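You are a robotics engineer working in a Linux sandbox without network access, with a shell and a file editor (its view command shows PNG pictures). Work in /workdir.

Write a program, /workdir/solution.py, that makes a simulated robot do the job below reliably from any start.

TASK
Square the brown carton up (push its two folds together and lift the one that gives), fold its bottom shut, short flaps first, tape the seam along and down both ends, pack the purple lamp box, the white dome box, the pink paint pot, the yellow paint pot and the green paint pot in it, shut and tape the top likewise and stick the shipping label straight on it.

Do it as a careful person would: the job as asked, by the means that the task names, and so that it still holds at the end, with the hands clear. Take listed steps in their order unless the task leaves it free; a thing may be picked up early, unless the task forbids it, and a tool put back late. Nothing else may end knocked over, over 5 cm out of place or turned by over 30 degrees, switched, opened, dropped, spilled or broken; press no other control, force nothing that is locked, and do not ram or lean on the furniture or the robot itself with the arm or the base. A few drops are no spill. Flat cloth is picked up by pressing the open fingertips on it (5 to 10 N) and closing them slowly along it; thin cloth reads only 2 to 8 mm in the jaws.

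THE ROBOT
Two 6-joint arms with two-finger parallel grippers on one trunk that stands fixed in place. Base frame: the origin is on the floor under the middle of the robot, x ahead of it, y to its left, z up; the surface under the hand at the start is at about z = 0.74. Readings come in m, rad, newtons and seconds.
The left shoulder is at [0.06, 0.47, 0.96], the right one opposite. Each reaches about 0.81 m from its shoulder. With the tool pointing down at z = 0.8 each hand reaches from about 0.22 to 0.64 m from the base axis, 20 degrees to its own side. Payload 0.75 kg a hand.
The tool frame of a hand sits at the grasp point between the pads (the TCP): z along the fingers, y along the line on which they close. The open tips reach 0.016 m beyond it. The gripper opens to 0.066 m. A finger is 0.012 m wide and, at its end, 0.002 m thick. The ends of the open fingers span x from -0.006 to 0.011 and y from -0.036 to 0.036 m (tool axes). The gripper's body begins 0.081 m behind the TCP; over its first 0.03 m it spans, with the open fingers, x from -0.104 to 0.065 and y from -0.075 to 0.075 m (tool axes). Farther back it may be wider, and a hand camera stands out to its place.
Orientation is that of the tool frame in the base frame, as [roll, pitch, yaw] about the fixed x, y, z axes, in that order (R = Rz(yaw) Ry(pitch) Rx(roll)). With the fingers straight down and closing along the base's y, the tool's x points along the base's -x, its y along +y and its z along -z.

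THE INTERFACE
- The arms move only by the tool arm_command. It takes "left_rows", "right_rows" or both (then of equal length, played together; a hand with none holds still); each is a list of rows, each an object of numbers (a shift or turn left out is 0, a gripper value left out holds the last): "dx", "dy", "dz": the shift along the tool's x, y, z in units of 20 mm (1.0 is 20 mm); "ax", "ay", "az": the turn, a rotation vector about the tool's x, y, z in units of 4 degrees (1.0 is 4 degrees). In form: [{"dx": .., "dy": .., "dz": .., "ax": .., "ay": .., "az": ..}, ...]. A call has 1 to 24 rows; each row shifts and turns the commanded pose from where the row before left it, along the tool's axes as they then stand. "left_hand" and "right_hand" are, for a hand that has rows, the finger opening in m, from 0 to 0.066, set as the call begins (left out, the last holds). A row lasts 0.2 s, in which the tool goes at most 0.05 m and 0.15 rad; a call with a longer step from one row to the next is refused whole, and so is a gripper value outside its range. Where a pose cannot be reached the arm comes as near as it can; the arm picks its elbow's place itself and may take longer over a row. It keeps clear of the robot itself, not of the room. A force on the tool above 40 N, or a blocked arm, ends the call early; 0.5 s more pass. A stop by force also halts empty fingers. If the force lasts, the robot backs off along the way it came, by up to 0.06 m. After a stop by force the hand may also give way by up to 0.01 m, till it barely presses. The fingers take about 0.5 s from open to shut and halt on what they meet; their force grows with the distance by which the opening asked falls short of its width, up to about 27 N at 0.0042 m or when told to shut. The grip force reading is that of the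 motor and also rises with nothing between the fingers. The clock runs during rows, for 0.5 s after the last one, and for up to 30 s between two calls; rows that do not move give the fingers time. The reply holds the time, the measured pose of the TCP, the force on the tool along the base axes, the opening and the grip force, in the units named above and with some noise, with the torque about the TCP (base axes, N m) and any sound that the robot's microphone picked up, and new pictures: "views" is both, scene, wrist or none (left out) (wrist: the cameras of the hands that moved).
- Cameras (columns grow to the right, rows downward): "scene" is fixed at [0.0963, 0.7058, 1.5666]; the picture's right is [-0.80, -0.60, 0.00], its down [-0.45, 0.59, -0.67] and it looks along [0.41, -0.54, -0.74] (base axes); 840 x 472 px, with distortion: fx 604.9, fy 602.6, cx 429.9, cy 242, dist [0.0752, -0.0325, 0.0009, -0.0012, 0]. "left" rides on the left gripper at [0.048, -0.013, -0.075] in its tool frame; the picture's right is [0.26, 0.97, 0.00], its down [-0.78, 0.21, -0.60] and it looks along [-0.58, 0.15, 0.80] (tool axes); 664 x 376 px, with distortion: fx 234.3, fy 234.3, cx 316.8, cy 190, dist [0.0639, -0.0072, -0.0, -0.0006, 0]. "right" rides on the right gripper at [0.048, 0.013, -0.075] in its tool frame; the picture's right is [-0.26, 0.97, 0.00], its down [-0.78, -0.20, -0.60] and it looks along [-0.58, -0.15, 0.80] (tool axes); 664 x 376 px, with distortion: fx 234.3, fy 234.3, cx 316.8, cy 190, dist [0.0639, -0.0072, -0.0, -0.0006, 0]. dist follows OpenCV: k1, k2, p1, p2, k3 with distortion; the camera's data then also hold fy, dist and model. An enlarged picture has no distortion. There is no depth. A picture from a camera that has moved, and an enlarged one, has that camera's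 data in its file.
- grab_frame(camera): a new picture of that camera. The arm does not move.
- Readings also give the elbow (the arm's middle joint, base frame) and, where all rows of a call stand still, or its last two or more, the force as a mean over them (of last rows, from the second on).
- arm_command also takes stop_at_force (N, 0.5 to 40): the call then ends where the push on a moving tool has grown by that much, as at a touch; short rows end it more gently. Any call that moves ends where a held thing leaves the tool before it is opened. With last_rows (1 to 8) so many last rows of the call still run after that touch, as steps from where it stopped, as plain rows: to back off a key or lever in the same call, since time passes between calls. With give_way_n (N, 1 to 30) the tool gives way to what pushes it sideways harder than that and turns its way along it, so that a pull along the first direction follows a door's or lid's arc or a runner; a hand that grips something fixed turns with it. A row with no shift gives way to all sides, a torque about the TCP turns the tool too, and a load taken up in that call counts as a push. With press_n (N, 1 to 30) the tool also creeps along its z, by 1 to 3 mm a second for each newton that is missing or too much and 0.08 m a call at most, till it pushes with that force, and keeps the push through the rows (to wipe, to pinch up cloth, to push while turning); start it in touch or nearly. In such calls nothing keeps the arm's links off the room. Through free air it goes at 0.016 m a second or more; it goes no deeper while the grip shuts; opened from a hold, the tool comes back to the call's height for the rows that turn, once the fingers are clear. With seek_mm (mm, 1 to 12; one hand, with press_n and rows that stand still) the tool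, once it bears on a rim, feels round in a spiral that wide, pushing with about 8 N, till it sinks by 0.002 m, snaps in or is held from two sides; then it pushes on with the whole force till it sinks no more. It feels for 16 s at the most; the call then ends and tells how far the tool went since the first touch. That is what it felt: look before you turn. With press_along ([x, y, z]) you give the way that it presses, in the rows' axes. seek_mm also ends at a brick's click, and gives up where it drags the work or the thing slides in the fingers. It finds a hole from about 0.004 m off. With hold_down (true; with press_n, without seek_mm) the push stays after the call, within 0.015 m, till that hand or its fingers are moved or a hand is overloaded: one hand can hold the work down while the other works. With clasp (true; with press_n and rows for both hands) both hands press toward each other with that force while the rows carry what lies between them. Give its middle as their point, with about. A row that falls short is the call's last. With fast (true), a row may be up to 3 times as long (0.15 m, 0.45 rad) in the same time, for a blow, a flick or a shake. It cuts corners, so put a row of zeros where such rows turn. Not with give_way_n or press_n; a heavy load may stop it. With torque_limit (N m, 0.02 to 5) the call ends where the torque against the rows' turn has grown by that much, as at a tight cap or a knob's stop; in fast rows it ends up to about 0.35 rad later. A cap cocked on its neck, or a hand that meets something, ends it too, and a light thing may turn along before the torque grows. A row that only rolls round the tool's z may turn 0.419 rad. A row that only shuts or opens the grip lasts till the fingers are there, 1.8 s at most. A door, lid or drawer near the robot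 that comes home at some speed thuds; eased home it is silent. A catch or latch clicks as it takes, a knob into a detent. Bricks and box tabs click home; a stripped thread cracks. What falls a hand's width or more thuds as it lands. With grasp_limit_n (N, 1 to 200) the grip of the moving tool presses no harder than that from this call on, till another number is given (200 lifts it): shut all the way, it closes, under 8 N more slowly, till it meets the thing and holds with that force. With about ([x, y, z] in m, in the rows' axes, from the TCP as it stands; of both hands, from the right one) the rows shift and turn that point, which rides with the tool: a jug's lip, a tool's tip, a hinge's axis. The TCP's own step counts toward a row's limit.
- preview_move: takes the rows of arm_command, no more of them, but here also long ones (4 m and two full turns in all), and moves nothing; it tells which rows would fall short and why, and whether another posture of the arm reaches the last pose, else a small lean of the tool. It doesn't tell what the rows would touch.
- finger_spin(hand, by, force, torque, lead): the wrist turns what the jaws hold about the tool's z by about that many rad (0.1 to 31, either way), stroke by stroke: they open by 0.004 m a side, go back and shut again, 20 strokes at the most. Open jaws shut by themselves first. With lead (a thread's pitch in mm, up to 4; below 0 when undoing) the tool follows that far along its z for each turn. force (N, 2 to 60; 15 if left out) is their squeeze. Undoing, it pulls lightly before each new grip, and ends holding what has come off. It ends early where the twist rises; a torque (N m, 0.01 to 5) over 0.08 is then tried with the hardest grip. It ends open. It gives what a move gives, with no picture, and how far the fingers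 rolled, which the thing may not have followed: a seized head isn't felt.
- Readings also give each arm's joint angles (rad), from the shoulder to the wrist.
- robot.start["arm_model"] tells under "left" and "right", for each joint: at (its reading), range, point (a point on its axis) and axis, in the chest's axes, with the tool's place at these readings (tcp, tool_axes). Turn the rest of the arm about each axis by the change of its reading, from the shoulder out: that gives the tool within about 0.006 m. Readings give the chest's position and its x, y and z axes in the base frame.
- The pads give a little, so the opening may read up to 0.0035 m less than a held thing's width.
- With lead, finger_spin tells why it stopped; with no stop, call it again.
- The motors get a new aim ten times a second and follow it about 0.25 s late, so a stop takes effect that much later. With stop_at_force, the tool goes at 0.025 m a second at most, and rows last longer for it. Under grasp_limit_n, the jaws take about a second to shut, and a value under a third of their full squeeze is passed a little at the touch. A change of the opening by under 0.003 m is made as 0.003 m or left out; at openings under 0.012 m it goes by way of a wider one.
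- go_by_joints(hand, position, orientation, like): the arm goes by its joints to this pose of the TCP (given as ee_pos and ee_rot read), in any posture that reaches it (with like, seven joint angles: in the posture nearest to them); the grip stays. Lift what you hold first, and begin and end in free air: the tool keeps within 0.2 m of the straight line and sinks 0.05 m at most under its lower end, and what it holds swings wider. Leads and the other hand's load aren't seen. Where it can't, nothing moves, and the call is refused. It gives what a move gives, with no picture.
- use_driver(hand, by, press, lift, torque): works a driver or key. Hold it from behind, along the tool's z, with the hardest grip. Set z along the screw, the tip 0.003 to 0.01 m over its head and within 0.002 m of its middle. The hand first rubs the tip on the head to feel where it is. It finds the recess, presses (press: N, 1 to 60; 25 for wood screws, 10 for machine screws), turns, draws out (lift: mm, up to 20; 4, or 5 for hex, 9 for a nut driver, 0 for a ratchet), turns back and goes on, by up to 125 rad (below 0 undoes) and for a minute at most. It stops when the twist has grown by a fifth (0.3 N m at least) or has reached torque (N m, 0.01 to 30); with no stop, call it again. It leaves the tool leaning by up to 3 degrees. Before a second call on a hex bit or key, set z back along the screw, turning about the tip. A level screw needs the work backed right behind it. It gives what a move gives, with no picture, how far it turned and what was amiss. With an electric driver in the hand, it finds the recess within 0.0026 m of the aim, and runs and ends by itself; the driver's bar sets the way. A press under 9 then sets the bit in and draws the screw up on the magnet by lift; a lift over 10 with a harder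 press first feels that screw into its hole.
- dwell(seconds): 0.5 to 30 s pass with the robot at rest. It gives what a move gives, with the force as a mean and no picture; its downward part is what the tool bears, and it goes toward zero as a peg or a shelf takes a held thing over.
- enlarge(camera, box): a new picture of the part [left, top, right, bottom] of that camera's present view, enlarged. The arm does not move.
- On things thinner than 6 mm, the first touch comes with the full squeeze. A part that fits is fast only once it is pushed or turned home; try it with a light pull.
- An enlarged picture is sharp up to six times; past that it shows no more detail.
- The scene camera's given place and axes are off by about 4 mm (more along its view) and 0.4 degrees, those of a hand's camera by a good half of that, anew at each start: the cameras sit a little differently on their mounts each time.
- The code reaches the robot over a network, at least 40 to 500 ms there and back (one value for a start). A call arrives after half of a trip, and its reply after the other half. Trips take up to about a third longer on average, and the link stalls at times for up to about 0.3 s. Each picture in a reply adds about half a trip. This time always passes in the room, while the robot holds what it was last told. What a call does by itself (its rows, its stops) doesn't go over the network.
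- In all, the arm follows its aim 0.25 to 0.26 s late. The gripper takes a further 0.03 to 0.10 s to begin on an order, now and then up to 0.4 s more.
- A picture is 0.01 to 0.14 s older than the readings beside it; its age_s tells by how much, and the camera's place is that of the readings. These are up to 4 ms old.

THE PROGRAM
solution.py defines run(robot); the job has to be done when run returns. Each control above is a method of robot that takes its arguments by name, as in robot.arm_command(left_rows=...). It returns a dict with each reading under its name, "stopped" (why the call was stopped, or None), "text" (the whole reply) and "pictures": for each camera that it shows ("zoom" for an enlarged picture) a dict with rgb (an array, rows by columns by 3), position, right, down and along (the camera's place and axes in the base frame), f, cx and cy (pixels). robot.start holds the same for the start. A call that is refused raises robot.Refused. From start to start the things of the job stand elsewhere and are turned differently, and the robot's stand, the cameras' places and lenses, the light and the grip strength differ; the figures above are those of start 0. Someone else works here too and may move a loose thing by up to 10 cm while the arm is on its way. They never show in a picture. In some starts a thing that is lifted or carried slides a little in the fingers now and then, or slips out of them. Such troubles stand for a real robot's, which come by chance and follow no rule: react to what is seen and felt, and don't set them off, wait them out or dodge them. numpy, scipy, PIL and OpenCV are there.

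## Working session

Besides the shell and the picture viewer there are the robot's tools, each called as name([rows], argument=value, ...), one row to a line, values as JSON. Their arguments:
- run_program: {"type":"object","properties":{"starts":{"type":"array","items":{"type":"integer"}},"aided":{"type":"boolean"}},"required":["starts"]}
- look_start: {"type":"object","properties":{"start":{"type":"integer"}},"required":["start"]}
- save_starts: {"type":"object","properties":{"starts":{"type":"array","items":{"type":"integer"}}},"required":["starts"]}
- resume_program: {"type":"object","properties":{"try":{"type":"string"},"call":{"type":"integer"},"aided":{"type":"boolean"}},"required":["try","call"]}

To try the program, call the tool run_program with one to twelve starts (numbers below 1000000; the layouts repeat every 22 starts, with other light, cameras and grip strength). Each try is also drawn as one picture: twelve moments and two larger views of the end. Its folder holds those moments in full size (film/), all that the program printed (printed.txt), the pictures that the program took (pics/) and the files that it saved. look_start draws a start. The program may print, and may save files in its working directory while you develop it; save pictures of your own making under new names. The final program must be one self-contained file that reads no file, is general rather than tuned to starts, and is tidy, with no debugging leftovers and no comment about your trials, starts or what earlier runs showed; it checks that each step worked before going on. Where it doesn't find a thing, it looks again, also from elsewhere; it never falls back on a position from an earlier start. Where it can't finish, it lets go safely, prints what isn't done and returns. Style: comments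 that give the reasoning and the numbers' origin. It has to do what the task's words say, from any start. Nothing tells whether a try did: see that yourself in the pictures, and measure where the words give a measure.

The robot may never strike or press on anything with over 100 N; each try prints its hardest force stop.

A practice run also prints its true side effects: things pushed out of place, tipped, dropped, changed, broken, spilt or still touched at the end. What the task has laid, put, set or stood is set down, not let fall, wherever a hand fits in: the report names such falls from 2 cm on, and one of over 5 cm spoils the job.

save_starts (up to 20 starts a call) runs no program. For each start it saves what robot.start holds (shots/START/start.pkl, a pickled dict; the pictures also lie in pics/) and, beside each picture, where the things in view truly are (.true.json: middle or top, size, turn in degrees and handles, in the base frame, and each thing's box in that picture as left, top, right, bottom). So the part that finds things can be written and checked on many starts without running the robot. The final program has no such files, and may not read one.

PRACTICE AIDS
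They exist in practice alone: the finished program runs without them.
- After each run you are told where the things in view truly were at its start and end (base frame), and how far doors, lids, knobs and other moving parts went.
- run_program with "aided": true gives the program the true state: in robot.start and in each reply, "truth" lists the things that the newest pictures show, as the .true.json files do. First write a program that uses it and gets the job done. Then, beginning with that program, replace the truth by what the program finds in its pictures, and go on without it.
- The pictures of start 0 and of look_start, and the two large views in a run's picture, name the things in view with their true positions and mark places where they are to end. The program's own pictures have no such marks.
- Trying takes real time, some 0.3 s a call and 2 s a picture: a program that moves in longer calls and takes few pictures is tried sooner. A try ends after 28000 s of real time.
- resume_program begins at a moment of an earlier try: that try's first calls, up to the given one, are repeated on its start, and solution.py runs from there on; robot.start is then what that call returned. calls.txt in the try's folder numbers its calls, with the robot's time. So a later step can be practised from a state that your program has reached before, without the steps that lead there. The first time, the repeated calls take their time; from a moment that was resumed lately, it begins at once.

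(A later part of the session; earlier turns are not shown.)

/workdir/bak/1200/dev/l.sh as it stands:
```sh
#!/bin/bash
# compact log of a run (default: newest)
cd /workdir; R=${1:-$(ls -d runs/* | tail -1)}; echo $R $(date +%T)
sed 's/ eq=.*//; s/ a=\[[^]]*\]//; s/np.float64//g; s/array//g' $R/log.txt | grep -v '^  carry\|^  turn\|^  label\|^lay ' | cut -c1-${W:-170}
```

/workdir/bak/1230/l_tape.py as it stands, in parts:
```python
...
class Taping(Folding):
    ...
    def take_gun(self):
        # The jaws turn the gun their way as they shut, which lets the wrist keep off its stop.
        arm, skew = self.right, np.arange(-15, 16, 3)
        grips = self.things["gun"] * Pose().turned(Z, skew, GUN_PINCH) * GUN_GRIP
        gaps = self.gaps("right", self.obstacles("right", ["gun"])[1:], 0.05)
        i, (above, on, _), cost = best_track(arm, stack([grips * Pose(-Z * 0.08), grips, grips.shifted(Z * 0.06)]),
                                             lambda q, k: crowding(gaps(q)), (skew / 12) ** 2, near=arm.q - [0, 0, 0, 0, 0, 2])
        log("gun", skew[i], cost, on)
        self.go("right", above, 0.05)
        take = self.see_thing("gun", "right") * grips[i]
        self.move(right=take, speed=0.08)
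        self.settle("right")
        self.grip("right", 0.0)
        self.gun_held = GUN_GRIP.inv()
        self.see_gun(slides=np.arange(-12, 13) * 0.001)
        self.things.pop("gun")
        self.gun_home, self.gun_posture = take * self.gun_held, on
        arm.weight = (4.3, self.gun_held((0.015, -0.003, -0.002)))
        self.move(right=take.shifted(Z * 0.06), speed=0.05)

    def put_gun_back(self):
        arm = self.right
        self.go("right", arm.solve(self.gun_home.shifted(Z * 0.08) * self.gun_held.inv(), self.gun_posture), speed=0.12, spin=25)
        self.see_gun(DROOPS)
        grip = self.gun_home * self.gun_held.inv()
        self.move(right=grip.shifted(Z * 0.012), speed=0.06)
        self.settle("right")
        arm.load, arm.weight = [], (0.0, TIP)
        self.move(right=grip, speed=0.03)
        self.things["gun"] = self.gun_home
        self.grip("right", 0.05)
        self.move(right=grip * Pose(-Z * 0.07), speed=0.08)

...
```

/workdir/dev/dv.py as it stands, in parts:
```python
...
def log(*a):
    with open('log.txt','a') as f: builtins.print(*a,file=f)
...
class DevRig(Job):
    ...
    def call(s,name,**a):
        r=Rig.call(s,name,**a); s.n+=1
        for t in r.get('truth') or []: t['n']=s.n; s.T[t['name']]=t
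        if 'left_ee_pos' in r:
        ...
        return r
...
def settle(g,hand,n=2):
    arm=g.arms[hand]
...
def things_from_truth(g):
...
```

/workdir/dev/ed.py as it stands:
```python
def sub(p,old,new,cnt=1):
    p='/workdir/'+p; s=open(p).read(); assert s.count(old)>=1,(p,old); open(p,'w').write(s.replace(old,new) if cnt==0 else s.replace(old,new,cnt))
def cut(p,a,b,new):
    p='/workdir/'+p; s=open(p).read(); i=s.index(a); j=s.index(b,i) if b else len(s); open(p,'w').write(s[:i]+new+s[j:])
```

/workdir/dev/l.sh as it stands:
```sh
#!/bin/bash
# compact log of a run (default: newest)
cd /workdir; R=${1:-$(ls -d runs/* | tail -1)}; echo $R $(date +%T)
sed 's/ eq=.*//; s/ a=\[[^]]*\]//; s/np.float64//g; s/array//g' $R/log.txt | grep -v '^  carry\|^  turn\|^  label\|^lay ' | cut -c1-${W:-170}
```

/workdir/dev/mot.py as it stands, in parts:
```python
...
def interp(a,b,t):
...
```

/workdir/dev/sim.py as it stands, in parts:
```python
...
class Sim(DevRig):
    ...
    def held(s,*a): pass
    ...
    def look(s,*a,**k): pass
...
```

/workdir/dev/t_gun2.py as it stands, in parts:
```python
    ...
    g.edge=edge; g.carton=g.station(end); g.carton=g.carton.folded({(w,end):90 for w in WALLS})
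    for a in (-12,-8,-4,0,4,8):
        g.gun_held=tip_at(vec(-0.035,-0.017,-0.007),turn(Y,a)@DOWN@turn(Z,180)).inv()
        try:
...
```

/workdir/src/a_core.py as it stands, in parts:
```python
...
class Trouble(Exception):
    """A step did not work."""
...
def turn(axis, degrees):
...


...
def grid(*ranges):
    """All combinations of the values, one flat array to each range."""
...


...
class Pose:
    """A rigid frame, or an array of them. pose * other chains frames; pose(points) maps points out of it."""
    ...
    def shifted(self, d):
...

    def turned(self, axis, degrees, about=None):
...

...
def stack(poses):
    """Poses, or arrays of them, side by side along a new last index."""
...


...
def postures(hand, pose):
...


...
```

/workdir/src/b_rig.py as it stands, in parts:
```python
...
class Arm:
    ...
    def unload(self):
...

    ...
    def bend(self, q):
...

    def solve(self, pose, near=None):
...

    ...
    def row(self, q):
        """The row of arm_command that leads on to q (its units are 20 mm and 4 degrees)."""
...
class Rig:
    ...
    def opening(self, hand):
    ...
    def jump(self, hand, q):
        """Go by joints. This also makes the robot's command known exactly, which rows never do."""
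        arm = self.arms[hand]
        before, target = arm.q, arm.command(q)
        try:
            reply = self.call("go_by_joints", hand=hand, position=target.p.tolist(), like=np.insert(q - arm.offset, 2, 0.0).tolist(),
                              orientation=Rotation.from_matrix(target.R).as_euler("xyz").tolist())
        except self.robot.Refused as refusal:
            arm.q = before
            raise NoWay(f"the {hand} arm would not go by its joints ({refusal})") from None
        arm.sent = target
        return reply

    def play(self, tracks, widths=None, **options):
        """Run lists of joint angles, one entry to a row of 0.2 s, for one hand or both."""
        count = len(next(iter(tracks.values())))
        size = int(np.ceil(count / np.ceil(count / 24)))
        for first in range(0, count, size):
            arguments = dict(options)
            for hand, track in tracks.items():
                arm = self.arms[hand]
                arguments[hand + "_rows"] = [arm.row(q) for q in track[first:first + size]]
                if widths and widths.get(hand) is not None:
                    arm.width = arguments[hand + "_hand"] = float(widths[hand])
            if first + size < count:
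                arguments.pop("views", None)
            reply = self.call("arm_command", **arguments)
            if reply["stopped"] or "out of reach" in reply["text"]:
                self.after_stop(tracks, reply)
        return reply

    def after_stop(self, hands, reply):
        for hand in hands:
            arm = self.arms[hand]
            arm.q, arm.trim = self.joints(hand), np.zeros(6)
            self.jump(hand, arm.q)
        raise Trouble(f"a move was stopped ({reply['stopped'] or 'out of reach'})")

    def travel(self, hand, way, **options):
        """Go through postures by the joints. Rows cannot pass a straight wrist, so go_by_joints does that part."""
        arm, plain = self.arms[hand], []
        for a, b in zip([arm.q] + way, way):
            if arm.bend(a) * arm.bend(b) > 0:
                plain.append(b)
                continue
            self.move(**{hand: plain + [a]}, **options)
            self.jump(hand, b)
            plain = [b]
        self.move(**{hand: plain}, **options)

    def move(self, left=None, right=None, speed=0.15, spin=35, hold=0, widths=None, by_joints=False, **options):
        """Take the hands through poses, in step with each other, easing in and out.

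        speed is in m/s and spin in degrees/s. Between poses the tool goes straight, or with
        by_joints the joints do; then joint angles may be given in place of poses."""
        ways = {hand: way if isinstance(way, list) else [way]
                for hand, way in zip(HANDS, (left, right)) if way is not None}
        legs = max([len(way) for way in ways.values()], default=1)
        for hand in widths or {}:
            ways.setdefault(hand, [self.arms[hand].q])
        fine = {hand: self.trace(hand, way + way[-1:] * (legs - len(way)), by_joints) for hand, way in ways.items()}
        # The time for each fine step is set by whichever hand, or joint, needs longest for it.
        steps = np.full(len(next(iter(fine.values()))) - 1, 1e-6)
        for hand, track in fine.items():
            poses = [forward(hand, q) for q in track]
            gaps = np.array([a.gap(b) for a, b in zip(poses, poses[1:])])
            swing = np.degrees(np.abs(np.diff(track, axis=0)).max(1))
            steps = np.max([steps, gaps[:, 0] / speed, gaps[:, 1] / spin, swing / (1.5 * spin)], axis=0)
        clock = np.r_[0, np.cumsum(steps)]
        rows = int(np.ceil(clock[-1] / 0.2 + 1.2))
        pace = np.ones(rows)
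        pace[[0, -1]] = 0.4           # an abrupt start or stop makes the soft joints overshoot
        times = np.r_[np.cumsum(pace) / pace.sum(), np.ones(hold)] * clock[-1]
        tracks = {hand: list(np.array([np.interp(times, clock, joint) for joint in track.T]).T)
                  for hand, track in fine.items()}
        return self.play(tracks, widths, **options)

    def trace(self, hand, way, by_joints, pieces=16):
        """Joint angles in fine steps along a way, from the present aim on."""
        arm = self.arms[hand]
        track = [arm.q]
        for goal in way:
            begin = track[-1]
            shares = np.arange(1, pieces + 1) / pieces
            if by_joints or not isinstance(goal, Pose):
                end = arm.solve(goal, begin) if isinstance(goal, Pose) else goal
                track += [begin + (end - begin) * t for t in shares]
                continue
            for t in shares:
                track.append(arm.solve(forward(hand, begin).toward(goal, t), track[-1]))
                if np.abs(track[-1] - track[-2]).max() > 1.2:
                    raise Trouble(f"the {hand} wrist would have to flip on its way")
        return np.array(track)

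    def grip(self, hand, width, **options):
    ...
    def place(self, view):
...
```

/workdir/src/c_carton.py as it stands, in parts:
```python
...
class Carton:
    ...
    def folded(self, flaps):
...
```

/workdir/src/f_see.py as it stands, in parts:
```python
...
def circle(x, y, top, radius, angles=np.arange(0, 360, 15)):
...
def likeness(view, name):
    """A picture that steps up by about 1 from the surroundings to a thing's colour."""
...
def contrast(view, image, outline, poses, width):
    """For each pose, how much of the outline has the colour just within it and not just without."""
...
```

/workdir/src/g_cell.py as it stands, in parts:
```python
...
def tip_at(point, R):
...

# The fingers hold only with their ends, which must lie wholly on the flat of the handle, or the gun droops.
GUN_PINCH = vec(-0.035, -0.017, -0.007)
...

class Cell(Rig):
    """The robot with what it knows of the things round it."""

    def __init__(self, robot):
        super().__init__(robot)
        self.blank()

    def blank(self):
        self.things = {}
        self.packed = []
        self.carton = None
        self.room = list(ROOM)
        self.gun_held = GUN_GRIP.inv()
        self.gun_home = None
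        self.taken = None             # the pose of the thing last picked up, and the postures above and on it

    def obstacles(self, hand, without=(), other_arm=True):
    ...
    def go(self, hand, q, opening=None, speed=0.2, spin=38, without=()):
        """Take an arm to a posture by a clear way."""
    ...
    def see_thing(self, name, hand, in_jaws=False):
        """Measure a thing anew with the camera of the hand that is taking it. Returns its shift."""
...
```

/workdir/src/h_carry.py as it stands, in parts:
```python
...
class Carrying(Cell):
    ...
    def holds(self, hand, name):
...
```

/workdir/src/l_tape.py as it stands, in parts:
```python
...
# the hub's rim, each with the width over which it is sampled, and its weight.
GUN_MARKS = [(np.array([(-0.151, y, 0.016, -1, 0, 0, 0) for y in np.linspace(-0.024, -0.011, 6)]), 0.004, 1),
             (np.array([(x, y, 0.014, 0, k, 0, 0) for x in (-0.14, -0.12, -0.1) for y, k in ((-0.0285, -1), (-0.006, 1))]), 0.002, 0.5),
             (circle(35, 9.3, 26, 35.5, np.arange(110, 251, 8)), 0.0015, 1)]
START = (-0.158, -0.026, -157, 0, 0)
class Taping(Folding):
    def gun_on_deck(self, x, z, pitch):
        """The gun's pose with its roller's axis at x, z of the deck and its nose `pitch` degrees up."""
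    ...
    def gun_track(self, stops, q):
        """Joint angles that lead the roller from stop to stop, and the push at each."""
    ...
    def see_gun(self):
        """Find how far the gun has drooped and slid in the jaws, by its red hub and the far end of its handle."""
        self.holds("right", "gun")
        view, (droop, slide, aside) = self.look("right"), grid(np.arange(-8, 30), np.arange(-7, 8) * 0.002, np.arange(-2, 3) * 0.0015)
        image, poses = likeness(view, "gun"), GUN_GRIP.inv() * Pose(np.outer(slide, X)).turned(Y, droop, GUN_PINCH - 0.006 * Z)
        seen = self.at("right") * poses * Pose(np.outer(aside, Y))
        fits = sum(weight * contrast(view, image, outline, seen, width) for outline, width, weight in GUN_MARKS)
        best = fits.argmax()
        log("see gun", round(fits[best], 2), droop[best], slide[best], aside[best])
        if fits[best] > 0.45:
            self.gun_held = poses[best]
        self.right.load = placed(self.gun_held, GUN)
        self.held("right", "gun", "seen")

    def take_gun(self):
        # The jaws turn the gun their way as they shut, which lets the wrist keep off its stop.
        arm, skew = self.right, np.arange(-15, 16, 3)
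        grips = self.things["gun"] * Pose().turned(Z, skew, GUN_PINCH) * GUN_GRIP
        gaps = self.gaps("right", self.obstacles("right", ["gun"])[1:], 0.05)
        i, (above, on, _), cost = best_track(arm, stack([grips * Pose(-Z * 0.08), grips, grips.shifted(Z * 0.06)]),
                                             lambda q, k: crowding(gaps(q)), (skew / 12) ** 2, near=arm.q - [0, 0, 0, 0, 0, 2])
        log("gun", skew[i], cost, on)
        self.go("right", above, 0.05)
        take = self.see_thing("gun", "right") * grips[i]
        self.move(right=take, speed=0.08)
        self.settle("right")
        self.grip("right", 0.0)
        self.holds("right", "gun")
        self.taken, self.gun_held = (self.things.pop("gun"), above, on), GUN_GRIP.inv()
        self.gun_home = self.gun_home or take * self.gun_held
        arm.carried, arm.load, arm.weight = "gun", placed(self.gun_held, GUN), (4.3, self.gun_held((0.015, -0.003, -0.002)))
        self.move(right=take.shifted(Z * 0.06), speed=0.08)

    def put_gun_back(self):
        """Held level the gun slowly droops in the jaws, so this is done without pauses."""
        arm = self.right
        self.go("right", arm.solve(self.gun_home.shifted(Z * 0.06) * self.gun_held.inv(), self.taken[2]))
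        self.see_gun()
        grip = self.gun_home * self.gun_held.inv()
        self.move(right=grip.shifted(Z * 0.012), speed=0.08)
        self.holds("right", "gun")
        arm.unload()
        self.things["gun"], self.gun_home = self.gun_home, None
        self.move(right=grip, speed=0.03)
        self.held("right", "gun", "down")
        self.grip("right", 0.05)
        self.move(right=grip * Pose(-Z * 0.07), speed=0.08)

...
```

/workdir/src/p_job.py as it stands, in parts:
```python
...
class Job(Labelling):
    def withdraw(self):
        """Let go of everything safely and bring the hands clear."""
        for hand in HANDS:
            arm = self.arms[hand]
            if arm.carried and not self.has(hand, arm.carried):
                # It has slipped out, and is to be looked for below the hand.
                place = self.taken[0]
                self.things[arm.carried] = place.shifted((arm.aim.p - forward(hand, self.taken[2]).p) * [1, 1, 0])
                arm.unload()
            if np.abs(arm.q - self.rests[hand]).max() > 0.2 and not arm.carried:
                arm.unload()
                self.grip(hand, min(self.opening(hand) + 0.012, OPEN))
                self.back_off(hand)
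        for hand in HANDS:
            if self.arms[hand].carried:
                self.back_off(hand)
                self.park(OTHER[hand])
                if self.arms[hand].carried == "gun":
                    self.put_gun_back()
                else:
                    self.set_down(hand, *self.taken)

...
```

resume_program(try="076_start14", call=285, aided=true)

```text
start 14: the program ran to its end; ended at 1053 s after 142 calls; force stops 0; side effects: parcel back top is still touched; parcel front top is still touched; parcel gun is still touched; parcel gun does not stay where it was left; picture: runs/077_start14/film.png
truly, at the start (base frame, m): brown carton middle [0.461, -0.016, 0.742], turned -74.0 degrees; purple lamp box middle [0.374, -0.372, 0.756], turned 80.0 degrees; brown carton inside top [0.419, -0.029, 0.828], turned -74.0 degrees; white dome box middle [0.411, -0.52, 0.76], turned -127.0 degrees; pink paint pot middle [0.545, 0.371, 0.76], turned 33.0 degrees; yellow paint pot middle [0.477, 0.191, 0.76], turned -132.0 degrees; green paint pot middle [0.487, 0.466, 0.76], turned 47.0 degrees; shipping label middle [0.595, 0.208, 0.815], turned -90.0 degrees; brown carton left bottom flap middle [0.365, -0.007, 0.749], turned to 0.0 degrees (shut 90.0, open 0.0); brown carton left wall middle [0.451, 0.018, 0.749], turned to 2.0 degrees (shut 90.0, open 0.0); brown carton front bottom flap middle [0.371, -0.042, 0.742], turned to 0.0 degrees (shut 90.0, open 0.0); brown carton back bottom flap middle [0.419, -0.205, 0.752], turned to 0.0 degrees (shut 90.0, open 0.0); brown carton left top flap middle [0.538, 0.043, 0.749], turned to 0.0 degrees (shut 90.0, open 0.0); brown carton front top flap middle [0.551, 0.01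, 0.742], turned to 0.0 degrees (shut 90.0, open 0.0); label feeder middle [0.621, 0.208, 0.777], turned -90.0 degrees; brown carton back wall middle [0.509, -0.179, 0.752], turned to 178.0 degrees (shut 90.0, open 0.0)
truly, at the end (base frame, m): brown carton middle [0.464, 0.073, 0.792], turned -41.0 degrees; white dome box middle [0.435, 0.061, 0.765], turned -131.0 degrees; green paint pot middle [0.392, -0.055, 0.766], turned -95.0 degrees; shipping label middle [0.595, 0.208, 0.815], turned -90.0 degrees; brown carton left top flap middle [0.35, 0.058, 0.835], turned to 95.7 degrees (shut 90.0, open 0.0); red tape gun middle [0.659, -0.19, 0.832], turned 108.0 degrees; brown carton front top flap middle [0.435, 0.04, 0.843], turned to 90.4 degrees (shut 90.0, open 0.0); brown carton back top flap middle [0.383, -0.03, 0.843], turned to 90.4 degrees (shut 90.0, open 0.0); brown carton back wall middle [0.355, -0.063, 0.792], turned to 92.3 degrees (shut 90.0, open 0.0); brown carton back bottom flap middle [0.383, -0.03, 0.742], turned to 90.0 degrees (shut 90.0, open 0.0); brown carton right top flap middle [0.468, -0.048, 0.835], turned to 95.4 degrees (shut 90.0, open 0.0); brown carton right bottom flap middle [0.468, -0.048, 0.745], turned to 89.8 degrees (shut 90.0, open 0.0); brown carton right wall middle [0.501, -0.075, 0.792], turned to 87.7 degrees (shut 90.0, open 0.0); leaflet middle [0.884, -0.024, 0.873], turned -85.0 degrees; label feeder middle [0.621, 0.208, 0.777], turned -90.0 degrees
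truly, parts that move: brown carton left bottom flap turns from 90 (shut) to 0 (open) degrees: 0 at the start, 0 to 153.1 on the way, 89.8 at the end; brown carton left wall turns from 90 (shut) to 0 (open) degrees: 2 at the start, 2 to 135 on the way, 87.7 at the end; brown carton front bottom flap turns from 90 (shut) to 0 (open) degrees: 0 at the start, -1.8 to 90.4 on the way, 90 at the end; brown carton back bottom flap turns from 90 (shut) to 0 (open) degrees: 0 at the start, -2.1 to 90.4 on the way, 90 at the end; brown carton left top flap turns from 90 (shut) to 0 (open) degrees: 0 at the start, 0 to 156.8 on the way, 95.7 at the end; brown carton front top flap turns from 90 (shut) to 0 (open) degrees: 0 at the start, -74.9 to 90.4 on the way, 90.4 at the end; brown carton back wall turns from 90 (shut) to 0 (open) degrees: 178 at the start, 45 to 178 on the way, 92.3 at the end; brown carton back top flap turns from 90 (shut) to 0 (open) degrees: 0 at the start, -69.1 to 90.4 on the way, 90.4 at the end
Trouble: the tape does not take.
EXC RuntimeError: the tape does not take
```

```bash
cd /workdir; W=200 dev/l.sh runs/077_start14 | grep -v '^   [lr] p=\|^flap\|gripped\|lifted\| over \|^ *File\|^  *[\^~a-z]*(\|SAVED' | head -70
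```

```text
runs/077_start14 12:52:24
=== 9 pack dome n 285 clock 731.8
   SAW n=286 d=0.036 moved=1 mid=[ 0.41  -0.001  0.793] open=90.0 f1=-45 b1=-38 | err=[ 1.3 -0.1  1. ] [-0.  -0.2  0.1] true open=90 -43 -40
   SAW dome 290 [1.9 1.  0. ] err (([1.4, 2.2, 0. ]), (-0.4))
   SAW dome 296 [2.5 0.5 0. ] err (([2.9, 2.7, 0. ]), (-0.3))
   HELD dome placed n=303/303 w=0.0504 in tool=[11.  1. 21.] tilt=1 yaw=-129.0 deck=[ 20. -58. -73.]
   SAW dome 306 None err None
=== 10 pack pink n 306 clock 770.8
   SAW n=308 d=0.038 moved=0 mid=[ 0.41  -0.001  0.793] open=90.0 f1=-45 b1=-38 | err=[ 1.1 -0.1  1. ] [-0.1 -0.3 -0.1] true open=90 -43 -40
   ROUND yellow 310 moved None true [ 2. -0. -0.]
   SAW pink 312 [1. 0. 0.] err (([ 1.3, -1.1,  0. ]), (1.5))
   SAW pink 315 [-0.5  0.2  0. ] err (([ 0.9, -0.9,  0. ]), (6.4))
   HELD pink placed n=322/322 w=0.0464 in tool=[ 5.  1. 22.] tilt=0 yaw=34.0 deck=[ 18.  -8. -73.]
   SAW pink 325 [ 2.5 -0.5  0. ] err (([ 0.3, -1.9,  2. ]), (5.1))
=== 11 pack yellow n 325 clock 803.2
   SAW n=327 d=0.040 moved=5 mid=[0.41  0.004 0.793] open=90.0 f1=-45 b1=-38 | err=[1.1 0.8 0.7] [0.  0.1 1.3] true open=88 -43 -40
   ROUND yellow 329 moved None true [ 2. -0. -0.]
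   SAW yellow 331 [ 3.9 -0.7  0. ] err (([ 1.8, -0.2,  0. ]), (0.5))
   SAW yellow 337 [0.7 0.7 0. ] err (([ 1.5, -0.6,  0. ]), (-0.4))
   HELD yellow placed n=345/345 w=0.0468 in tool=[10. -0. 21.] tilt=1 yaw=100.0 deck=[ 22.  38. -69.]
   SAW yellow 348 None err None
=== 12 pack green n 348 clock 840.5
   SAW n=350 d=0.040 moved=0 mid=[0.41  0.003 0.793] open=90.0 f1=-45 b1=-38 | err=[1.  0.6 0.7] [0.  0.1 1.2] true open=88 -43 -40
   SAW green 354 [1.2 1.2 0. ] err (([ 1.1, -0.2,  0. ]), (5.5))
   SAW green 358 [-1.   2.4  0. ] err (([2.1, 1.2, 0. ]), (7.3))
   HELD green placed n=364/364 w=0.0464 in tool=[ 9. -0. 21.] tilt=0 yaw=-94.0 deck=[-27.  58. -76.]
   SAW green 367 None err None
=== 13 fold_short_flaps n 367 clock 873.3
   SAW n=371 d=0.041 moved=0 mid=[0.41  0.004 0.793] open=90.0 f1=-45 b1=-38 | err=[1.  0.7 0.7] [0.  0.1 1.2] true open=88 -43 -40
   SAW n=377 d=0.034 moved=2 mid=[0.412 0.003 0.793] open=90.0 f1=-44 b1=-37 | err=[ 3.  -0.3  0.6] [-0.   0.   1.8] true open=88 -43 -40
lags [9.7 9.3] [0. 0.]
lags [-4.3 -6.3] [9.7 9.3]
[pushed] n=380 t=916.9
   CARTON  n=380: c=[0.465, 0.072, 0.792] yaw=-41.0 tilt=90 Bb=90 Fb=90 Lb=90 Rb=90 Lt=157 Rt=156 Lw=88 Rw=88
=== 14 fold_long_flaps n 382 clock 937.6
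   SAW n=386 d=0.034 moved=2 mid=[0.408 0.005 0.793] open=90.0 f1=-48 b1=-38 | err=[-0.5  1.   0.8] [-0.1  0.   1.1] true open=88 -43 -40
   SAW n=393 d=0.031 moved=1 mid=[0.408 0.004 0.793] open=90.0 f1=-49 b1=-37 | err=[-0.6  0.6  0.6] [-0.1 -0.   1.3] true open=88 -43 -40
lags [7.7 8.7] [0. 0.]
[pushed] n=394 t=975.1
   CARTON  n=394: c=[0.464, 0.072, 0.792] yaw=-41.0 tilt=90 Bb=90 Fb=90 Lb=90 Bt=86 Ft=88 Lt=96 Rt=95 Bw=92
=== 15 tape n 396 clock 993.2
   SAW n=401 d=0.049 moved=1 mid=[0.408 0.004 0.793] open=90.0 f1=53 b1=58 | err=[-0.5  0.   1.2] [-0.3  0.1 -0. ] true open=88 53 53
hold 0.4412295168563663 (0.065, 0, 0) [-0.342   0.     -0.9397] [ 0.992   0.4749  1.612  -0.1414  0.7228  0.3667]
   SAW n=405 d=0.049 moved=0 mid=[0.408 0.003 0.793] open=90.0 f1=53 b1=61 | err=[-0.9 -0.1  0.7] [-0.1  0.   0. ] true open=88 53 51
pressed left [ 0.1 -1.4 -1.6]
[hold] n=407 t=1014.0
   CARTON  n=407: c=[0.464, 0.072, 0.792] yaw=-41.0 tilt=90 Bb=90 Fb=90 Lb=90 Bt=90 Ft=90 Lt=96 Bw=92 Lw=88
gun -9 1.1364812784298768 [ 0.1323  0.8298  1.2399 -0.0339  0.9897 -2.7929]
   SAW gun 409 [-2.8  3.2  0. ] err (([0.7, 0.7, 0. ]), (0.4))
see gun 0.44 11 0.01 0.0
   DROOP seen n=418/418 t=1038.9 28.6 yaw 11.4 c=[ -5.  -2. -19.] h=[-88. -19.  26.] tilt=101 w=0.0216 ff=26.2 model=[0. 0. 0.]
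  [  -0.136   -0.022 -157.       5.       0.   ] n=423 roller=[-125.7   -1.   -16. ] pitch=-158 t6=-0.08 F=[-4. -5. -8.] gunc=[-7. -0. 19.] w=0.0216 C=[0.464, 0.073, 0.792] -41.0
  [  -0.136   -0.02  -157.       7.       0.   ] n=424 roller=[-121.2   -0.1  -15.2] pitch=-158 t6=0.02 F=[-3. -4. -9.] gunc=[-6.  1. 18.] w=0.0216 C=[0.464, 0.073, 0.792] -41.0
  [  -0.136   -0.018 -157.       9.       0.   ] n=425 roller=[-121.     0.2  -14.3] pitch=-158 t6=-0.02 F=[ -4.  -3. -10.] gunc=[-7.  1. 18.] w=0.0216 C=[0.464, 0.073, 0.792] -41.0
  [  -0.136   -0.016 -157.      11.       0.   ] n=426 roller=[-119.9   -0.2  -11.7] pitch=-159 t6=-0.07 F=[-7. -5. -9.] gunc=[-7.  1. 19.] w=0.0216 C=[0.464, 0.073, 0.792] -41.0
  [  -0.158   -0.026 -157.       0.       0.   ] n=427 roller=[-161.6    0.   -21.9] pitch=-157 t6=0.02 F=[ 4.  4. -1.] gunc=[-7.  1. 19.] w=0.0216 C=[0.464, 0.073, 0.792] -41.0
TROUBLE 427 the tape does not take tape:152 lay_strip:128 start_strip:100
[trouble] n=427 t=1052.7
   CARTON  n=427: c=[0.464, 0.073, 0.792] yaw=-41.0 tilt=90 Fb=90 Lb=90 Bt=90 Ft=90 Lt=96 Bw=92 Lw=88
Traceback (most recent call last):
dv.Trouble: the tape does not take

During handling of the above exception, another exception occurred:
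```

```bash
cd /workdir; grep SAVED runs/077_start14/log.txt | tail -2; sed -n '410,419p' runs/077_start14/calls.txt | tr '\n' ';'; cat > solution.py <<'E'
import sys; sys.path.insert(0,'/workdir/dev')
from dv import *
def dr(g):
    g.call('grab_frame',camera='right'); t=g.T['red tape gun']; d=np.array(t['handles'][0])-t['centre']; R=g.at('right').R@g.G.R.T
    d=R.T@d; return round(float(np.degrees(np.arctan2(d[2],-d[0]))),1)
@guarded
def run(robot):
    g=DevRig(robot,'/workdir/runs/077_start14/c403.pkl'); arm=g.right
    first=True
    for x,z,tilt in ((-35,-7,-5),(-35,-12,-5),(-35,0,-5),(-30,-8,-16),(-35,6,-5),(-35,-7,-5)):
        g.G=tip_at(vec(x,-17,z)/1000,turn(Y,tilt)@DOWN@turn(Z,180))
        if not first: things_from_truth(g); g.things['gun']=g.things['gun'].shifted(g.bias)
        take=g.things['gun']*Pose().turned(Z,-6,GUN_PINCH)*g.G
        if first: g.go('right',arm.solve(take*Pose(-Z*0.08),vec(0.13,0.83,1.24,0,1,-2.8)),0.05); first=False
        g.move(right=[take*Pose(-Z*0.06),take],speed=0.08); g.settle('right'); g.grip('right',0.0); o=[dr(g)]
        t=g.T['red tape gun']; c=(take*g.G.inv()).inv()(t['centre']+g.bias)
        arm.weight=(4.3,g.G.inv()((0.015,-0.003,-0.002))); t0=g.reply['clock']
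        g.move(right=take.shifted(Z*0.06),speed=0.08); o.append(dr(g))
        for k in range(4): g.call('dwell',seconds=2.5); o.append(dr(g))
        g.move(right=take.shifted(Z*0.12),speed=0.2); o.append(dr(g))
        g.move(right=take.shifted(Z*0.06),speed=0.2); o.append(dr(g))
        log('GRIP',x,z,tilt,'c',np.round(c*1000),o,g.opening('right'),round(g.reply['clock']-t0,1))
        arm.unload(); g.move(right=take,speed=0.04); g.grip('right',0.05); g.move(right=take*Pose(-Z*0.06),speed=0.08); dr(g)
E
```

```text
SAVED tape_1_0 after call 403
SAVED pre after call 422
410 1022.2 s arm_command;411 1023.2 s arm_command;412 1024.2 s arm_command;413 1025.7 s arm_command;414 1027.4 s arm_command;415 1033.1 s arm_command;416 1034.5 s go_by_joints;417 1038.9 s arm_command;418 1039.0 s grab_frame;419 1040.2 s arm_command;
```

resume_program(try="077_start14", call=403, aided=true)

```text
start 14: the program ran to its end; ended at 1182 s after 136 calls; force stops 0; side effects: none; picture: runs/078_start14/film.png
truly, at the start (base frame, m): brown carton middle [0.461, -0.016, 0.742], turned -74.0 degrees; purple lamp box middle [0.374, -0.372, 0.756], turned 80.0 degrees; brown carton inside top [0.419, -0.029, 0.828], turned -74.0 degrees; white dome box middle [0.411, -0.52, 0.76], turned -127.0 degrees; pink paint pot middle [0.545, 0.371, 0.76], turned 33.0 degrees; yellow paint pot middle [0.477, 0.191, 0.76], turned -132.0 degrees; green paint pot middle [0.487, 0.466, 0.76], turned 47.0 degrees; shipping label middle [0.595, 0.208, 0.815], turned -90.0 degrees; brown carton left bottom flap middle [0.365, -0.007, 0.749], turned to 0.0 degrees (shut 90.0, open 0.0); brown carton left wall middle [0.451, 0.018, 0.749], turned to 2.0 degrees (shut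 90.0, open 0.0); brown carton front bottom flap middle [0.371, -0.042, 0.742], turned to 0.0 degrees (shut 90.0, open 0.0); brown carton back bottom flap middle [0.419, -0.205, 0.752], turned to 0.0 degrees (shut 90.0, open 0.0); brown carton left top flap middle [0.538, 0.043, 0.749], turned to 0.0 degrees (shut 90.0, open 0.0); brown carton front top flap middle [0.551, 0.01, 0.742], turned to 0.0 degrees (shut 90.0, open 0.0); label feeder middle [0.621, 0.208, 0.777], turned -90.0 degrees; brown carton back wall middle [0.509, -0.179, 0.752], turned to 178.0 degrees (shut 90.0, open 0.0)
truly, at the end (base frame, m): brown carton middle [0.465, 0.072, 0.792], turned -41.0 degrees; purple lamp box middle [0.46, 0.003, 0.763], turned 50.0 degrees; white dome box middle [0.437, 0.059, 0.765], turned -131.0 degrees; pink paint pot middle [0.407, 0.019, 0.763], turned 35.0 degrees; yellow paint pot middle [0.369, -0.01, 0.766], turned 104.0 degrees; green paint pot middle [0.392, -0.056, 0.766], turned -95.0 degrees; shipping label middle [0.595, 0.208, 0.815], turned -90.0 degrees; red tape gun middle [0.632, -0.41, 0.769], turned -39.0 degrees; brown carton right wall middle [0.502, -0.076, 0.792], turned to 87.7 degrees (shut 90.0, open 0.0); brown carton right top flap middle [0.469, -0.049, 0.835], turned to 95.3 degrees (shut 90.0, open 0.0); brown carton right bottom flap middle [0.469, -0.049, 0.745], turned to 89.7 degrees (shut 90.0, open 0.0); brown carton back wall middle [0.356, -0.064, 0.792], turned to 92.3 degrees (shut 90.0, open 0.0); brown carton back top flap middle [0.378, -0.038, 0.87], turned to 51.4 degrees (shut 90.0, open 0.0); brown carton back bottom flap middle [0.384, -0.031, 0.742], turned to 90.0 degrees (shut 90.0, open 0.0); brown carton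 front top flap middle [0.442, 0.045, 0.869], turned to 53.4 degrees (shut 90.0, open 0.0); brown carton left top flap middle [0.352, 0.057, 0.835], turned to 95.8 degrees (shut 90.0, open 0.0)
truly, parts that move: brown carton left bottom flap turns from 90 (shut) to 0 (open) degrees: 0 at the start, 0 to 89.9 on the way, 89.7 at the end; brown carton left wall turns from 90 (shut) to 0 (open) degrees: 2 at the start, 2 to 87.8 on the way, 87.7 at the end; brown carton front bottom flap turns from 90 (shut) to 0 (open) degrees: 0 at the start, 0 to 90.2 on the way, 90 at the end; brown carton back bottom flap turns from 90 (shut) to 0 (open) degrees: 0 at the start, 0 to 90 on the way, 90 at the end; brown carton left top flap turns from 90 (shut) to 0 (open) degrees: 0 at the start, 0 to 156.8 on the way, 95.8 at the end; brown carton front top flap turns from 90 (shut) to 0 (open) degrees: 0 at the start, -43.3 to 90.4 on the way, 53.4 at the end; brown carton back wall turns from 90 (shut) to 0 (open) degrees: 178 at the start, 92.3 to 178 on the way, 92.3 at the end; brown carton back top flap turns from 90 (shut) to 0 (open) degrees: -39.7 at the start, -39.7 to 87.1 on the way, 51.4 at the end
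```

```bash
cd /workdir; dev/l.sh | tail -12
```

```text
runs/078_start14 13:00:12
GRIP -35 -7 -5 c [-4.  4.  0.] [0.6, 5.1, 5.5, 5.5, 5.8, 5.1, 5.3, 5.8] 0.0216 17.8
GRIP -35 -12 -5 c [-0.  4.  0.] [0.6, 7.6, 7.3, 7.5, 7.6, 7.6, 16.5, 17.5] 0.0216 17.8
GRIP -35 0 -5 c [-1.  5.  0.] [0.4, 14.2, 15.7, 15.1, 15.4, 14.8, 22.0, 21.3] 0.022 17.8
GRIP -30 -8 -16 c [-2.  6.  0.] [0.1, 3.6, 3.8, 4.0, 3.5, 3.8, 3.6, 3.9] 0.0216 17.8
GRIP -35 6 -5 c [-2.  5.  0.] [0.1, 11.3, 15.9, 16.3, 16.4, 16.4, 24.9, 23.4] 0.022 18.0
GRIP -35 -7 -5 c [-2.  5.  0.] [0.2, 10.5, 10.6, 10.7, 10.8, 11.0, 14.1, 14.7] 0.0216 17.8
```

```bash
cd /workdir; sed -i 's/for a in (-12,-8,-4,0,4,8):/for a in (-28,-22,-16,-5):/; s/vec(-0.035,-0.017,-0.007),turn/vec(-0.029,-0.017,-0.008),turn/' dev/t_gun2.py; python3 dev/t_gun2.py; cat > /tmp/e.py <<'E'
import sys; sys.path.insert(0,'/workdir/dev')
from ed import *
cut('src/b_rig.py','''        arm, plain = self.arms[hand], []''','''    def move(self''','''        arm = self.arms[hand]
        for q in way:
            if arm.bend(arm.q) * arm.bend(q) > 0:
                self.move(**{hand: q}, **options)
            else:
                self.jump(hand, q)

''')
cut('src/b_rig.py','''        rows = int(np.ceil(clock[-1] / 0.2 + 1.2))''','''    def trace(self''','''        # An abrupt start or stop makes the soft joints overshoot, and a load slip. The arms stop after each call.
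        ramp = 1 + int(max(self.arms[hand].weight[0] for hand in ways))
        calls = int(np.ceil(clock[-1] / 0.2 / (22 - ramp)))
        rising = np.arange(1, np.ceil(clock[-1] / 0.2 / calls) + ramp + 1) / (ramp + 1)
        pace = np.minimum(1, np.minimum(rising, rising[::-1]))
        for k in range(calls):
            last = k == calls - 1
            times = (k + np.r_[np.cumsum(pace) / pace.sum(), np.ones(hold * last)]) / calls * clock[-1]
            reply = self.play({hand: np.array([np.interp(times, clock, joint) for joint in track.T]).T for hand, track in fine.items()},
                              widths, **(options if last else {}))
        return reply

''')
cut('src/b_rig.py','''    def play(self''','''    def after_stop''','''    def play(self, tracks, widths=None, **arguments):
        """Run lists of joint angles, one entry to a row of 0.2 s, for one hand or both."""
        for hand, track in tracks.items():
            arm = self.arms[hand]
            arguments[hand + "_rows"] = [arm.row(q) for q in track]
            if widths and widths.get(hand) is not None:
                arm.width = arguments[hand + "_hand"] = float(widths[hand])
        reply = self.call("arm_command", **arguments)
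        if reply["stopped"] or "out of reach" in reply["text"]:
            self.after_stop(tracks, reply)
        return reply

''')
E
python3 /tmp/e.py; grep -n "self.play\|stop_at\|press_n" src/*.py; sed -i 's/for x,z,tilt in .*/for x,z,tilt in ((-30,-8,-16),(-28,-8,-22),(-30,-5,-16),(-30,-11,-16),(-26,-8,-22),(-33,-8,-16),(-35,-7,-5)):/; s/for k in range(4): g.call.*/arm.weight=(0.99,arm.weight[1])/; s/^        log(.GRIP/        g.move(right=take.shifted(Z*0.15),speed=0.245); g.move(right=take.shifted(Z*0.06),speed=0.245); o.append(dr(g))\n&/; s/turned(Z,-6,/turned(Z,-3,/' solution.py
```

```text
-1 0.25 -28 the right hand cannot reach [ 0.455 -0.108  1.118]
-1 0.25 -22 the right hand cannot reach [ 0.454 -0.109  1.117]
-1 0.25 -16 strain inf gap 0.04 min [ 0.04 -0.02  0.98 -1.96 -1.06  0.5 ] max [ 1.64  0.85  1.91 -0.43  1.14  2.01]
-1 0.25 -5 strain 0.01 gap 0.04 min [ 0.1   0.    1.25 -0.86 -1.04 -2.24] max [ 1.61  0.75  2.02  1.38 -0.36  1.68]
-1 0.33 -28 the right hand cannot reach [ 0.484 -0.095  1.12 ]
-1 0.33 -22 the right hand cannot reach [ 0.483 -0.096  1.119]
-1 0.33 -16 strain inf gap 0.04 min [ 0.04  0.07  0.99 -1.59 -1.02  0.65] max [ 1.57  0.84  1.78 -1.22  1.07  2.03]
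-1 0.33 -5 strain 0.05 gap 0.04 min [ 0.09  0.09  1.25 -0.95 -0.98 -2.22] max [ 1.54  0.75  1.9   1.34 -0.33  1.77]
1 0.25 -28 strain 1.36 gap 0.023 min [ 0.11  0.17  0.89 -2.82 -1.18  0.22] max [ 1.69  1.04  1.78 -0.24  1.22  2.81]
1 0.25 -22 strain 1.43 gap 0.019 min [ 0.12  0.17  1.06 -1.48 -1.12 -2.34] max [ 1.68  1.    1.86  1.65 -0.08  2.09]
1 0.25 -16 strain 0.57 gap 0.015 min [ 0.14  0.18  1.2  -1.26 -1.08 -2.2 ] max [ 1.67  0.97  1.92  1.46 -0.25  1.95]
1 0.25 -5 strain 0.39 gap 0.007 min [ 0.19  0.23  1.39 -0.92 -1.06 -1.93] max [ 1.63  0.93  2.01  1.12 -0.58  1.71]
1 0.33 -28 the right hand cannot reach [ 0.687 -0.221  0.856]
1 0.33 -22 strain inf gap 0.019 min [ 0.11  0.25  0.95 -1.6  -1.1  -2.33] max [ 1.61  1.14  1.74  1.64 -0.04  2.27]
1 0.33 -16 strain 1.46 gap 0.015 min [ 0.13  0.25  1.09 -1.36 -1.05 -2.18] max [ 1.59  1.08  1.81  1.42 -0.22  2.11]
1 0.33 -5 strain 0.99 gap 0.007 min [ 0.17  0.3   1.29 -1.   -0.99 -1.89] max [ 1.55  1.03  1.9   1.05 -0.54  1.84]
src/b_rig.py:183:            reply = self.play({hand: np.array([np.interp(times, clock, joint) for joint in track.T]).T for hand, track in fine.items()},
src/b_rig.py:205:        self.play({hand: [self.arms[hand].q] * 3}, {hand: width}, **options)
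src/g_cell.py:265:            self.play({hand: [arm.q] * 2})
```

resume_program(try="077_start14", call=403, aided=true)

```text
start 14: the program ran to its end; ended at 1101 s after 83 calls; force stops 0; side effects: none; picture: runs/079_start14/film.png
truly, at the start (base frame, m): brown carton middle [0.461, -0.016, 0.742], turned -74.0 degrees; purple lamp box middle [0.374, -0.372, 0.756], turned 80.0 degrees; brown carton inside top [0.419, -0.029, 0.828], turned -74.0 degrees; white dome box middle [0.411, -0.52, 0.76], turned -127.0 degrees; pink paint pot middle [0.545, 0.371, 0.76], turned 33.0 degrees; yellow paint pot middle [0.477, 0.191, 0.76], turned -132.0 degrees; green paint pot middle [0.487, 0.466, 0.76], turned 47.0 degrees; shipping label middle [0.595, 0.208, 0.815], turned -90.0 degrees; brown carton left bottom flap middle [0.365, -0.007, 0.749], turned to 0.0 degrees (shut 90.0, open 0.0); brown carton left wall middle [0.451, 0.018, 0.749], turned to 2.0 degrees (shut 90.0, open 0.0); brown carton front bottom flap middle [0.371, -0.042, 0.742], turned to 0.0 degrees (shut 90.0, open 0.0); brown carton back bottom flap middle [0.419, -0.205, 0.752], turned to 0.0 degrees (shut 90.0, open 0.0); brown carton left top flap middle [0.538, 0.043, 0.749], turned to 0.0 degrees (shut 90.0, open 0.0); brown carton front top flap middle [0.551, 0.01, 0.742], turned to 0.0 degrees (shut 90.0, open 0.0); label feeder middle [0.621, 0.208, 0.777], turned -90.0 degrees; brown carton back wall middle [0.509, -0.179, 0.752], turned to 178.0 degrees (shut 90.0, open 0.0)
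truly, at the end (base frame, m): brown carton middle [0.465, 0.072, 0.792], turned -41.0 degrees; white dome box middle [0.437, 0.059, 0.765], turned -131.0 degrees; shipping label middle [0.595, 0.208, 0.815], turned -90.0 degrees; red tape gun middle [0.528, -0.452, 0.769], turned 4.0 degrees; brown carton right wall middle [0.502, -0.076, 0.792], turned to 87.7 degrees (shut 90.0, open 0.0); brown carton right top flap middle [0.469, -0.049, 0.835], turned to 95.3 degrees (shut 90.0, open 0.0); brown carton back top flap middle [0.378, -0.038, 0.87], turned to 51.4 degrees (shut 90.0, open 0.0); brown carton back wall middle [0.356, -0.064, 0.792], turned to 92.3 degrees (shut 90.0, open 0.0); brown carton front top flap middle [0.442, 0.045, 0.869], turned to 53.4 degrees (shut 90.0, open 0.0); brown carton left top flap middle [0.352, 0.057, 0.835], turned to 95.8 degrees (shut 90.0, open 0.0)
truly, parts that move: brown carton left bottom flap turns from 90 (shut) to 0 (open) degrees: 0 at the start, 0 to 0 on the way, 0 at the end; brown carton left wall turns from 90 (shut) to 0 (open) degrees: 2 at the start, 2 to 2 on the way, 2 at the end; brown carton front bottom flap turns from 90 (shut) to 0 (open) degrees: 0 at the start, 0 to 0 on the way, 0 at the end; brown carton back bottom flap turns from 90 (shut) to 0 (open) degrees: 0 at the start, 0 to 90 on the way, 90 at the end; brown carton left top flap turns from 90 (shut) to 0 (open) degrees: 0 at the start, 0 to 95.8 on the way, 95.8 at the end; brown carton front top flap turns from 90 (shut) to 0 (open) degrees: 0 at the start, 0 to 53.4 on the way, 53.4 at the end; brown carton back wall turns from 90 (shut) to 0 (open) degrees: 178 at the start, 92.3 to 178 on the way, 92.3 at the end; brown carton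 back top flap turns from 90 (shut) to 0 (open) degrees: 51.4 at the start, 51.4 to 51.4 on the way, 51.4 at the end
EXC dv.Trouble: a move was stopped (stopped in row 3 (right hand): the held thing left the tool; the commanded pose is now the measured one)
```

```bash
cd /workdir; dev/l.sh | tail -12
```

```text
    g.move(right=take.shifted(Z*0.12),speed=0.2); o.append(dr(g))
    ~~~~~~^^^^^^^^^^^^^^^^^^^^^^^^^^^^^^^^^^^^^^
  File "/workdir/src/b_rig.py", line 183, in move
    reply = self.play({hand: np.([np.interp(times, clock, joint) for joint in track.T]).T for hand, track in fine.items()},
                      widths, **(options if last else {}))
  File "/workdir/src/b_rig.py", line 137, in play
    self.after_stop(tracks, reply)
    ~~~~~~~~~~~~~~~^^^^^^^^^^^^^^^
  File "/workdir/src/b_rig.py", line 145, in after_stop
    raise Trouble(f"a move was stopped ({reply['stopped'] or 'out of reach'})")
dv.Trouble: a move was stopped (stopped in row 3 (right hand): the held thing left the tool; the commanded pose is now the measured one)
```

```bash
cd /workdir; dev/l.sh | head -12; tail -8 runs/079_start14/calls.txt; ls runs/079_start14/pics | tail -6
```

```text
runs/079_start14 13:04:00
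GRIP -30 -8 -16 c [-5.  3.  0.] [0.3, 5.6, 5.0, 5.6, 7.7] 0.0216 8.2
GRIP -28 -8 -22 c [-1.  3.  0.] [0.1, 2.2, 2.6, 2.5, 9.5] 0.0216 8.1
GRIP -30 -5 -16 c [-1.  2.  0.] [0.2, 2.2, 2.0, 2.3, 5.9] 0.0216 8.1
GRIP -30 -11 -16 c [-1.  2.  0.] [-0.3, 1.4, 1.6, 1.7, 9.1] 0.0216 8.1
   call 485 stopped in row 3 (right hand): the held thing left the tool; the commanded pose is now the measured one ['stopped in row 3 (right hand): the held thing left t
Traceback (most recent call last):
  File "/workdir/dev/dv.py", line 170, in run
    try: f(robot)
         ~^^^^^^^
  File "solution.py", line 20, in run
    g.move(right=take.shifted(Z*0.12),speed=0.2); o.append(dr(g))
479 1092.4 s arm_command
480 1093.4 s arm_command
481 1094.8 s arm_command
482 1095.0 s grab_frame
483 1097.5 s arm_command
484 1097.6 s grab_frame
485 1099.7 s arm_command
486 1100.6 s go_by_joints
531_right.json
531_right.png
535_right.json
535_right.png
537_right.json
537_right.png
```

```bash
cd /workdir; cat > /tmp/e.py <<'E'
import sys; sys.path.insert(0,'/workdir/dev')
from ed import *
cut('src/g_cell.py','# The fingers hold only with their ends','class Cell','''# The fingers hold only with their ends, and barely bear the gun's weight on its lever. So they take the handle
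# as near the roll as its flat sides go; leaning them back further would straighten the wrist while taping.
GUN_PINCH = vec(-0.0295, -0.017, -0.007)
GUN_GRIP = tip_at(GUN_PINCH, turn(Y, -8) @ DOWN @ turn(Z, 180))


''')
sub('src/l_tape.py','GUN_PINCH - 0.006 * Z)','GUN_PINCH)')
sub('src/l_tape.py','''        take = self.see_thing("gun", "right") * grips[i]
        self.move(right=take, speed=0.08)
        self.settle("right")
        self.grip("right", 0.0)
        self.holds("right", "gun")
        self.taken, self.gun_held = (self.things.pop("gun"), above, on), GUN_GRIP.inv()
        self.gun_home = self.gun_home or take * self.gun_held
''','''        take = self.see_thing("gun", "right") * grips[i]
        # The fingers come down well behind the roll, and from there its hub shows just how far to go on.
        back = self.things["gun"].R @ (-0.008 * X)
        self.move(right=[take.shifted(back) * Pose(-Z * 0.05), take.shifted(back)], speed=0.08)
        self.settle("right")
        view, shifts = self.look("right"), np.stack(grid(np.arange(-16, 17) * 0.0005, np.arange(-8, 9) * 0.001, [0]), -1)
        fits = contrast(view, likeness(view, "gun"), HUB, self.things["gun"] * Pose(shifts), 0.001)
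        log("hub", fits.max(), shifts[fits.argmax()])
        if fits.max() < 0.25:
            raise Trouble("the gun was moved")
        take = take.shifted(self.things["gun"].R @ shifts[fits.argmax()])
        self.move(right=take, speed=0.03)
        self.settle("right")
        self.grip("right", 0.0)
        self.holds("right", "gun")
        self.held("right", "gun", "gripped")
        self.taken, self.gun_held = (self.things.pop("gun"), above, on), GUN_GRIP.inv()
        if not self.gun_home or (self.gun_home.gap(self.taken[0])[0] > 0.04 and "gun" not in self.fallen):
            self.gun_home, self.gun_posture = take * self.gun_held, on
''')
sub('src/l_tape.py','''self.gun_held.inv(), self.taken[2]))''','''self.gun_held.inv(), self.gun_posture))''')
sub('src/l_tape.py','''self.things["gun"], self.gun_home = self.gun_home, None''','''self.things["gun"] = self.gun_home''')
sub('src/l_tape.py','''        """Held level the gun slowly droops in the jaws, so this is done without pauses."""
''','')
sub('src/l_tape.py','''             (circle(35, 9.3, 26, 35.5, np.arange(110, 251, 8)), 0.0015, 1)]''','''             (HUB, 0.0015, 1)]''')
sub('src/l_tape.py','''GUN_MARKS = [''','''HUB = circle(35, 9.3, 26, 35.5, np.arange(110, 251, 8))
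GUN_MARKS = [''')
sub('src/g_cell.py','''        self.gun_home = None
''','''        self.gun_home = None
        self.fallen = set()           # things that have slipped out of a hand
''')
sub('src/p_job.py','''                place = self.taken[0]
                self.things[arm.carried] = place.shifted(''','''                self.fallen.add(arm.carried)
                self.things[arm.carried] = self.taken[0].shifted(''')
sub('src/l_tape.py','''self.move(right=take.shifted(Z * 0.06), speed=0.08)''','''self.move(right=take.shifted(Z * 0.06), speed=0.05)''')
E
python3 /tmp/e.py; sed -i 's/for a in (-28,-22,-16,-5):/for a in (-18,-15,-12,-8):/' dev/t_gun2.py;  python3 dev/t_gun2.py | head -8; cat > solution.py <<'E'
import sys; sys.path.insert(0,'/workdir/dev')
from dv import *
@guarded
def run(robot):
    g=DevRig(robot,'/workdir/runs/077_start14/c403.pkl'); arm=g.right
    g.carton=g.carton.folded({(w,1):60 for w in LONG_WALLS})
    for k in range(4):
        g.take_gun(); g.see_gun()
        q = min(postures("right", g.gun_on_deck(np.array(START[0]), *START[1:3]) * GUN_GRIP), key=lambda q: abs(q[3]))
        g.gun_held=GUN_GRIP.inv()
        g.go("right", g.gun_track([START], q)[0][0]); g.see_gun()
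        g.put_gun_back()
E
```

```text
-1 0.25 -18 strain inf gap 0.04 min [ 0.04 -0.02  0.92 -2.63 -1.07  0.6 ] max [ 1.65  0.87  1.88 -0.9   1.18  2.71]
-1 0.25 -15 strain 1.58 gap 0.04 min [ 0.05 -0.02  1.01 -1.32 -1.13 -2.48] max [ 1.64  0.84  1.92  1.69 -0.06  1.89]
-1 0.25 -12 strain 0.83 gap 0.04 min [ 0.06 -0.02  1.09 -1.16 -1.09 -2.41] max [ 1.63  0.81  1.95  1.59 -0.15  1.83]
-1 0.25 -8 strain 0.2 gap 0.04 min [ 0.08 -0.01  1.19 -0.99 -1.04 -2.31] max [ 1.62  0.77  1.99  1.47 -0.27  1.74]
-1 0.33 -18 strain 1.7 gap 0.04 min [ 0.03  0.07  0.93 -2.75 -1.04  0.53] max [ 1.57  0.87  1.76 -0.52  1.11  2.78]
-1 0.33 -15 strain inf gap 0.04 min [ 0.04  0.07  1.02 -2.15 -1.02  0.66] max [ 1.57  0.83  1.8  -0.62  1.06  2.16]
-1 0.33 -12 strain 1.04 gap 0.04 min [ 0.06  0.07  1.1  -1.25 -1.02 -2.4 ] max [ 1.56  0.81  1.83  1.57 -0.12  1.94]
-1 0.33 -8 strain 0.32 gap 0.04 min [ 0.08  0.08  1.19 -1.08 -0.98 -2.3 ] max [ 1.55  0.77  1.87  1.44 -0.24  1.84]
```

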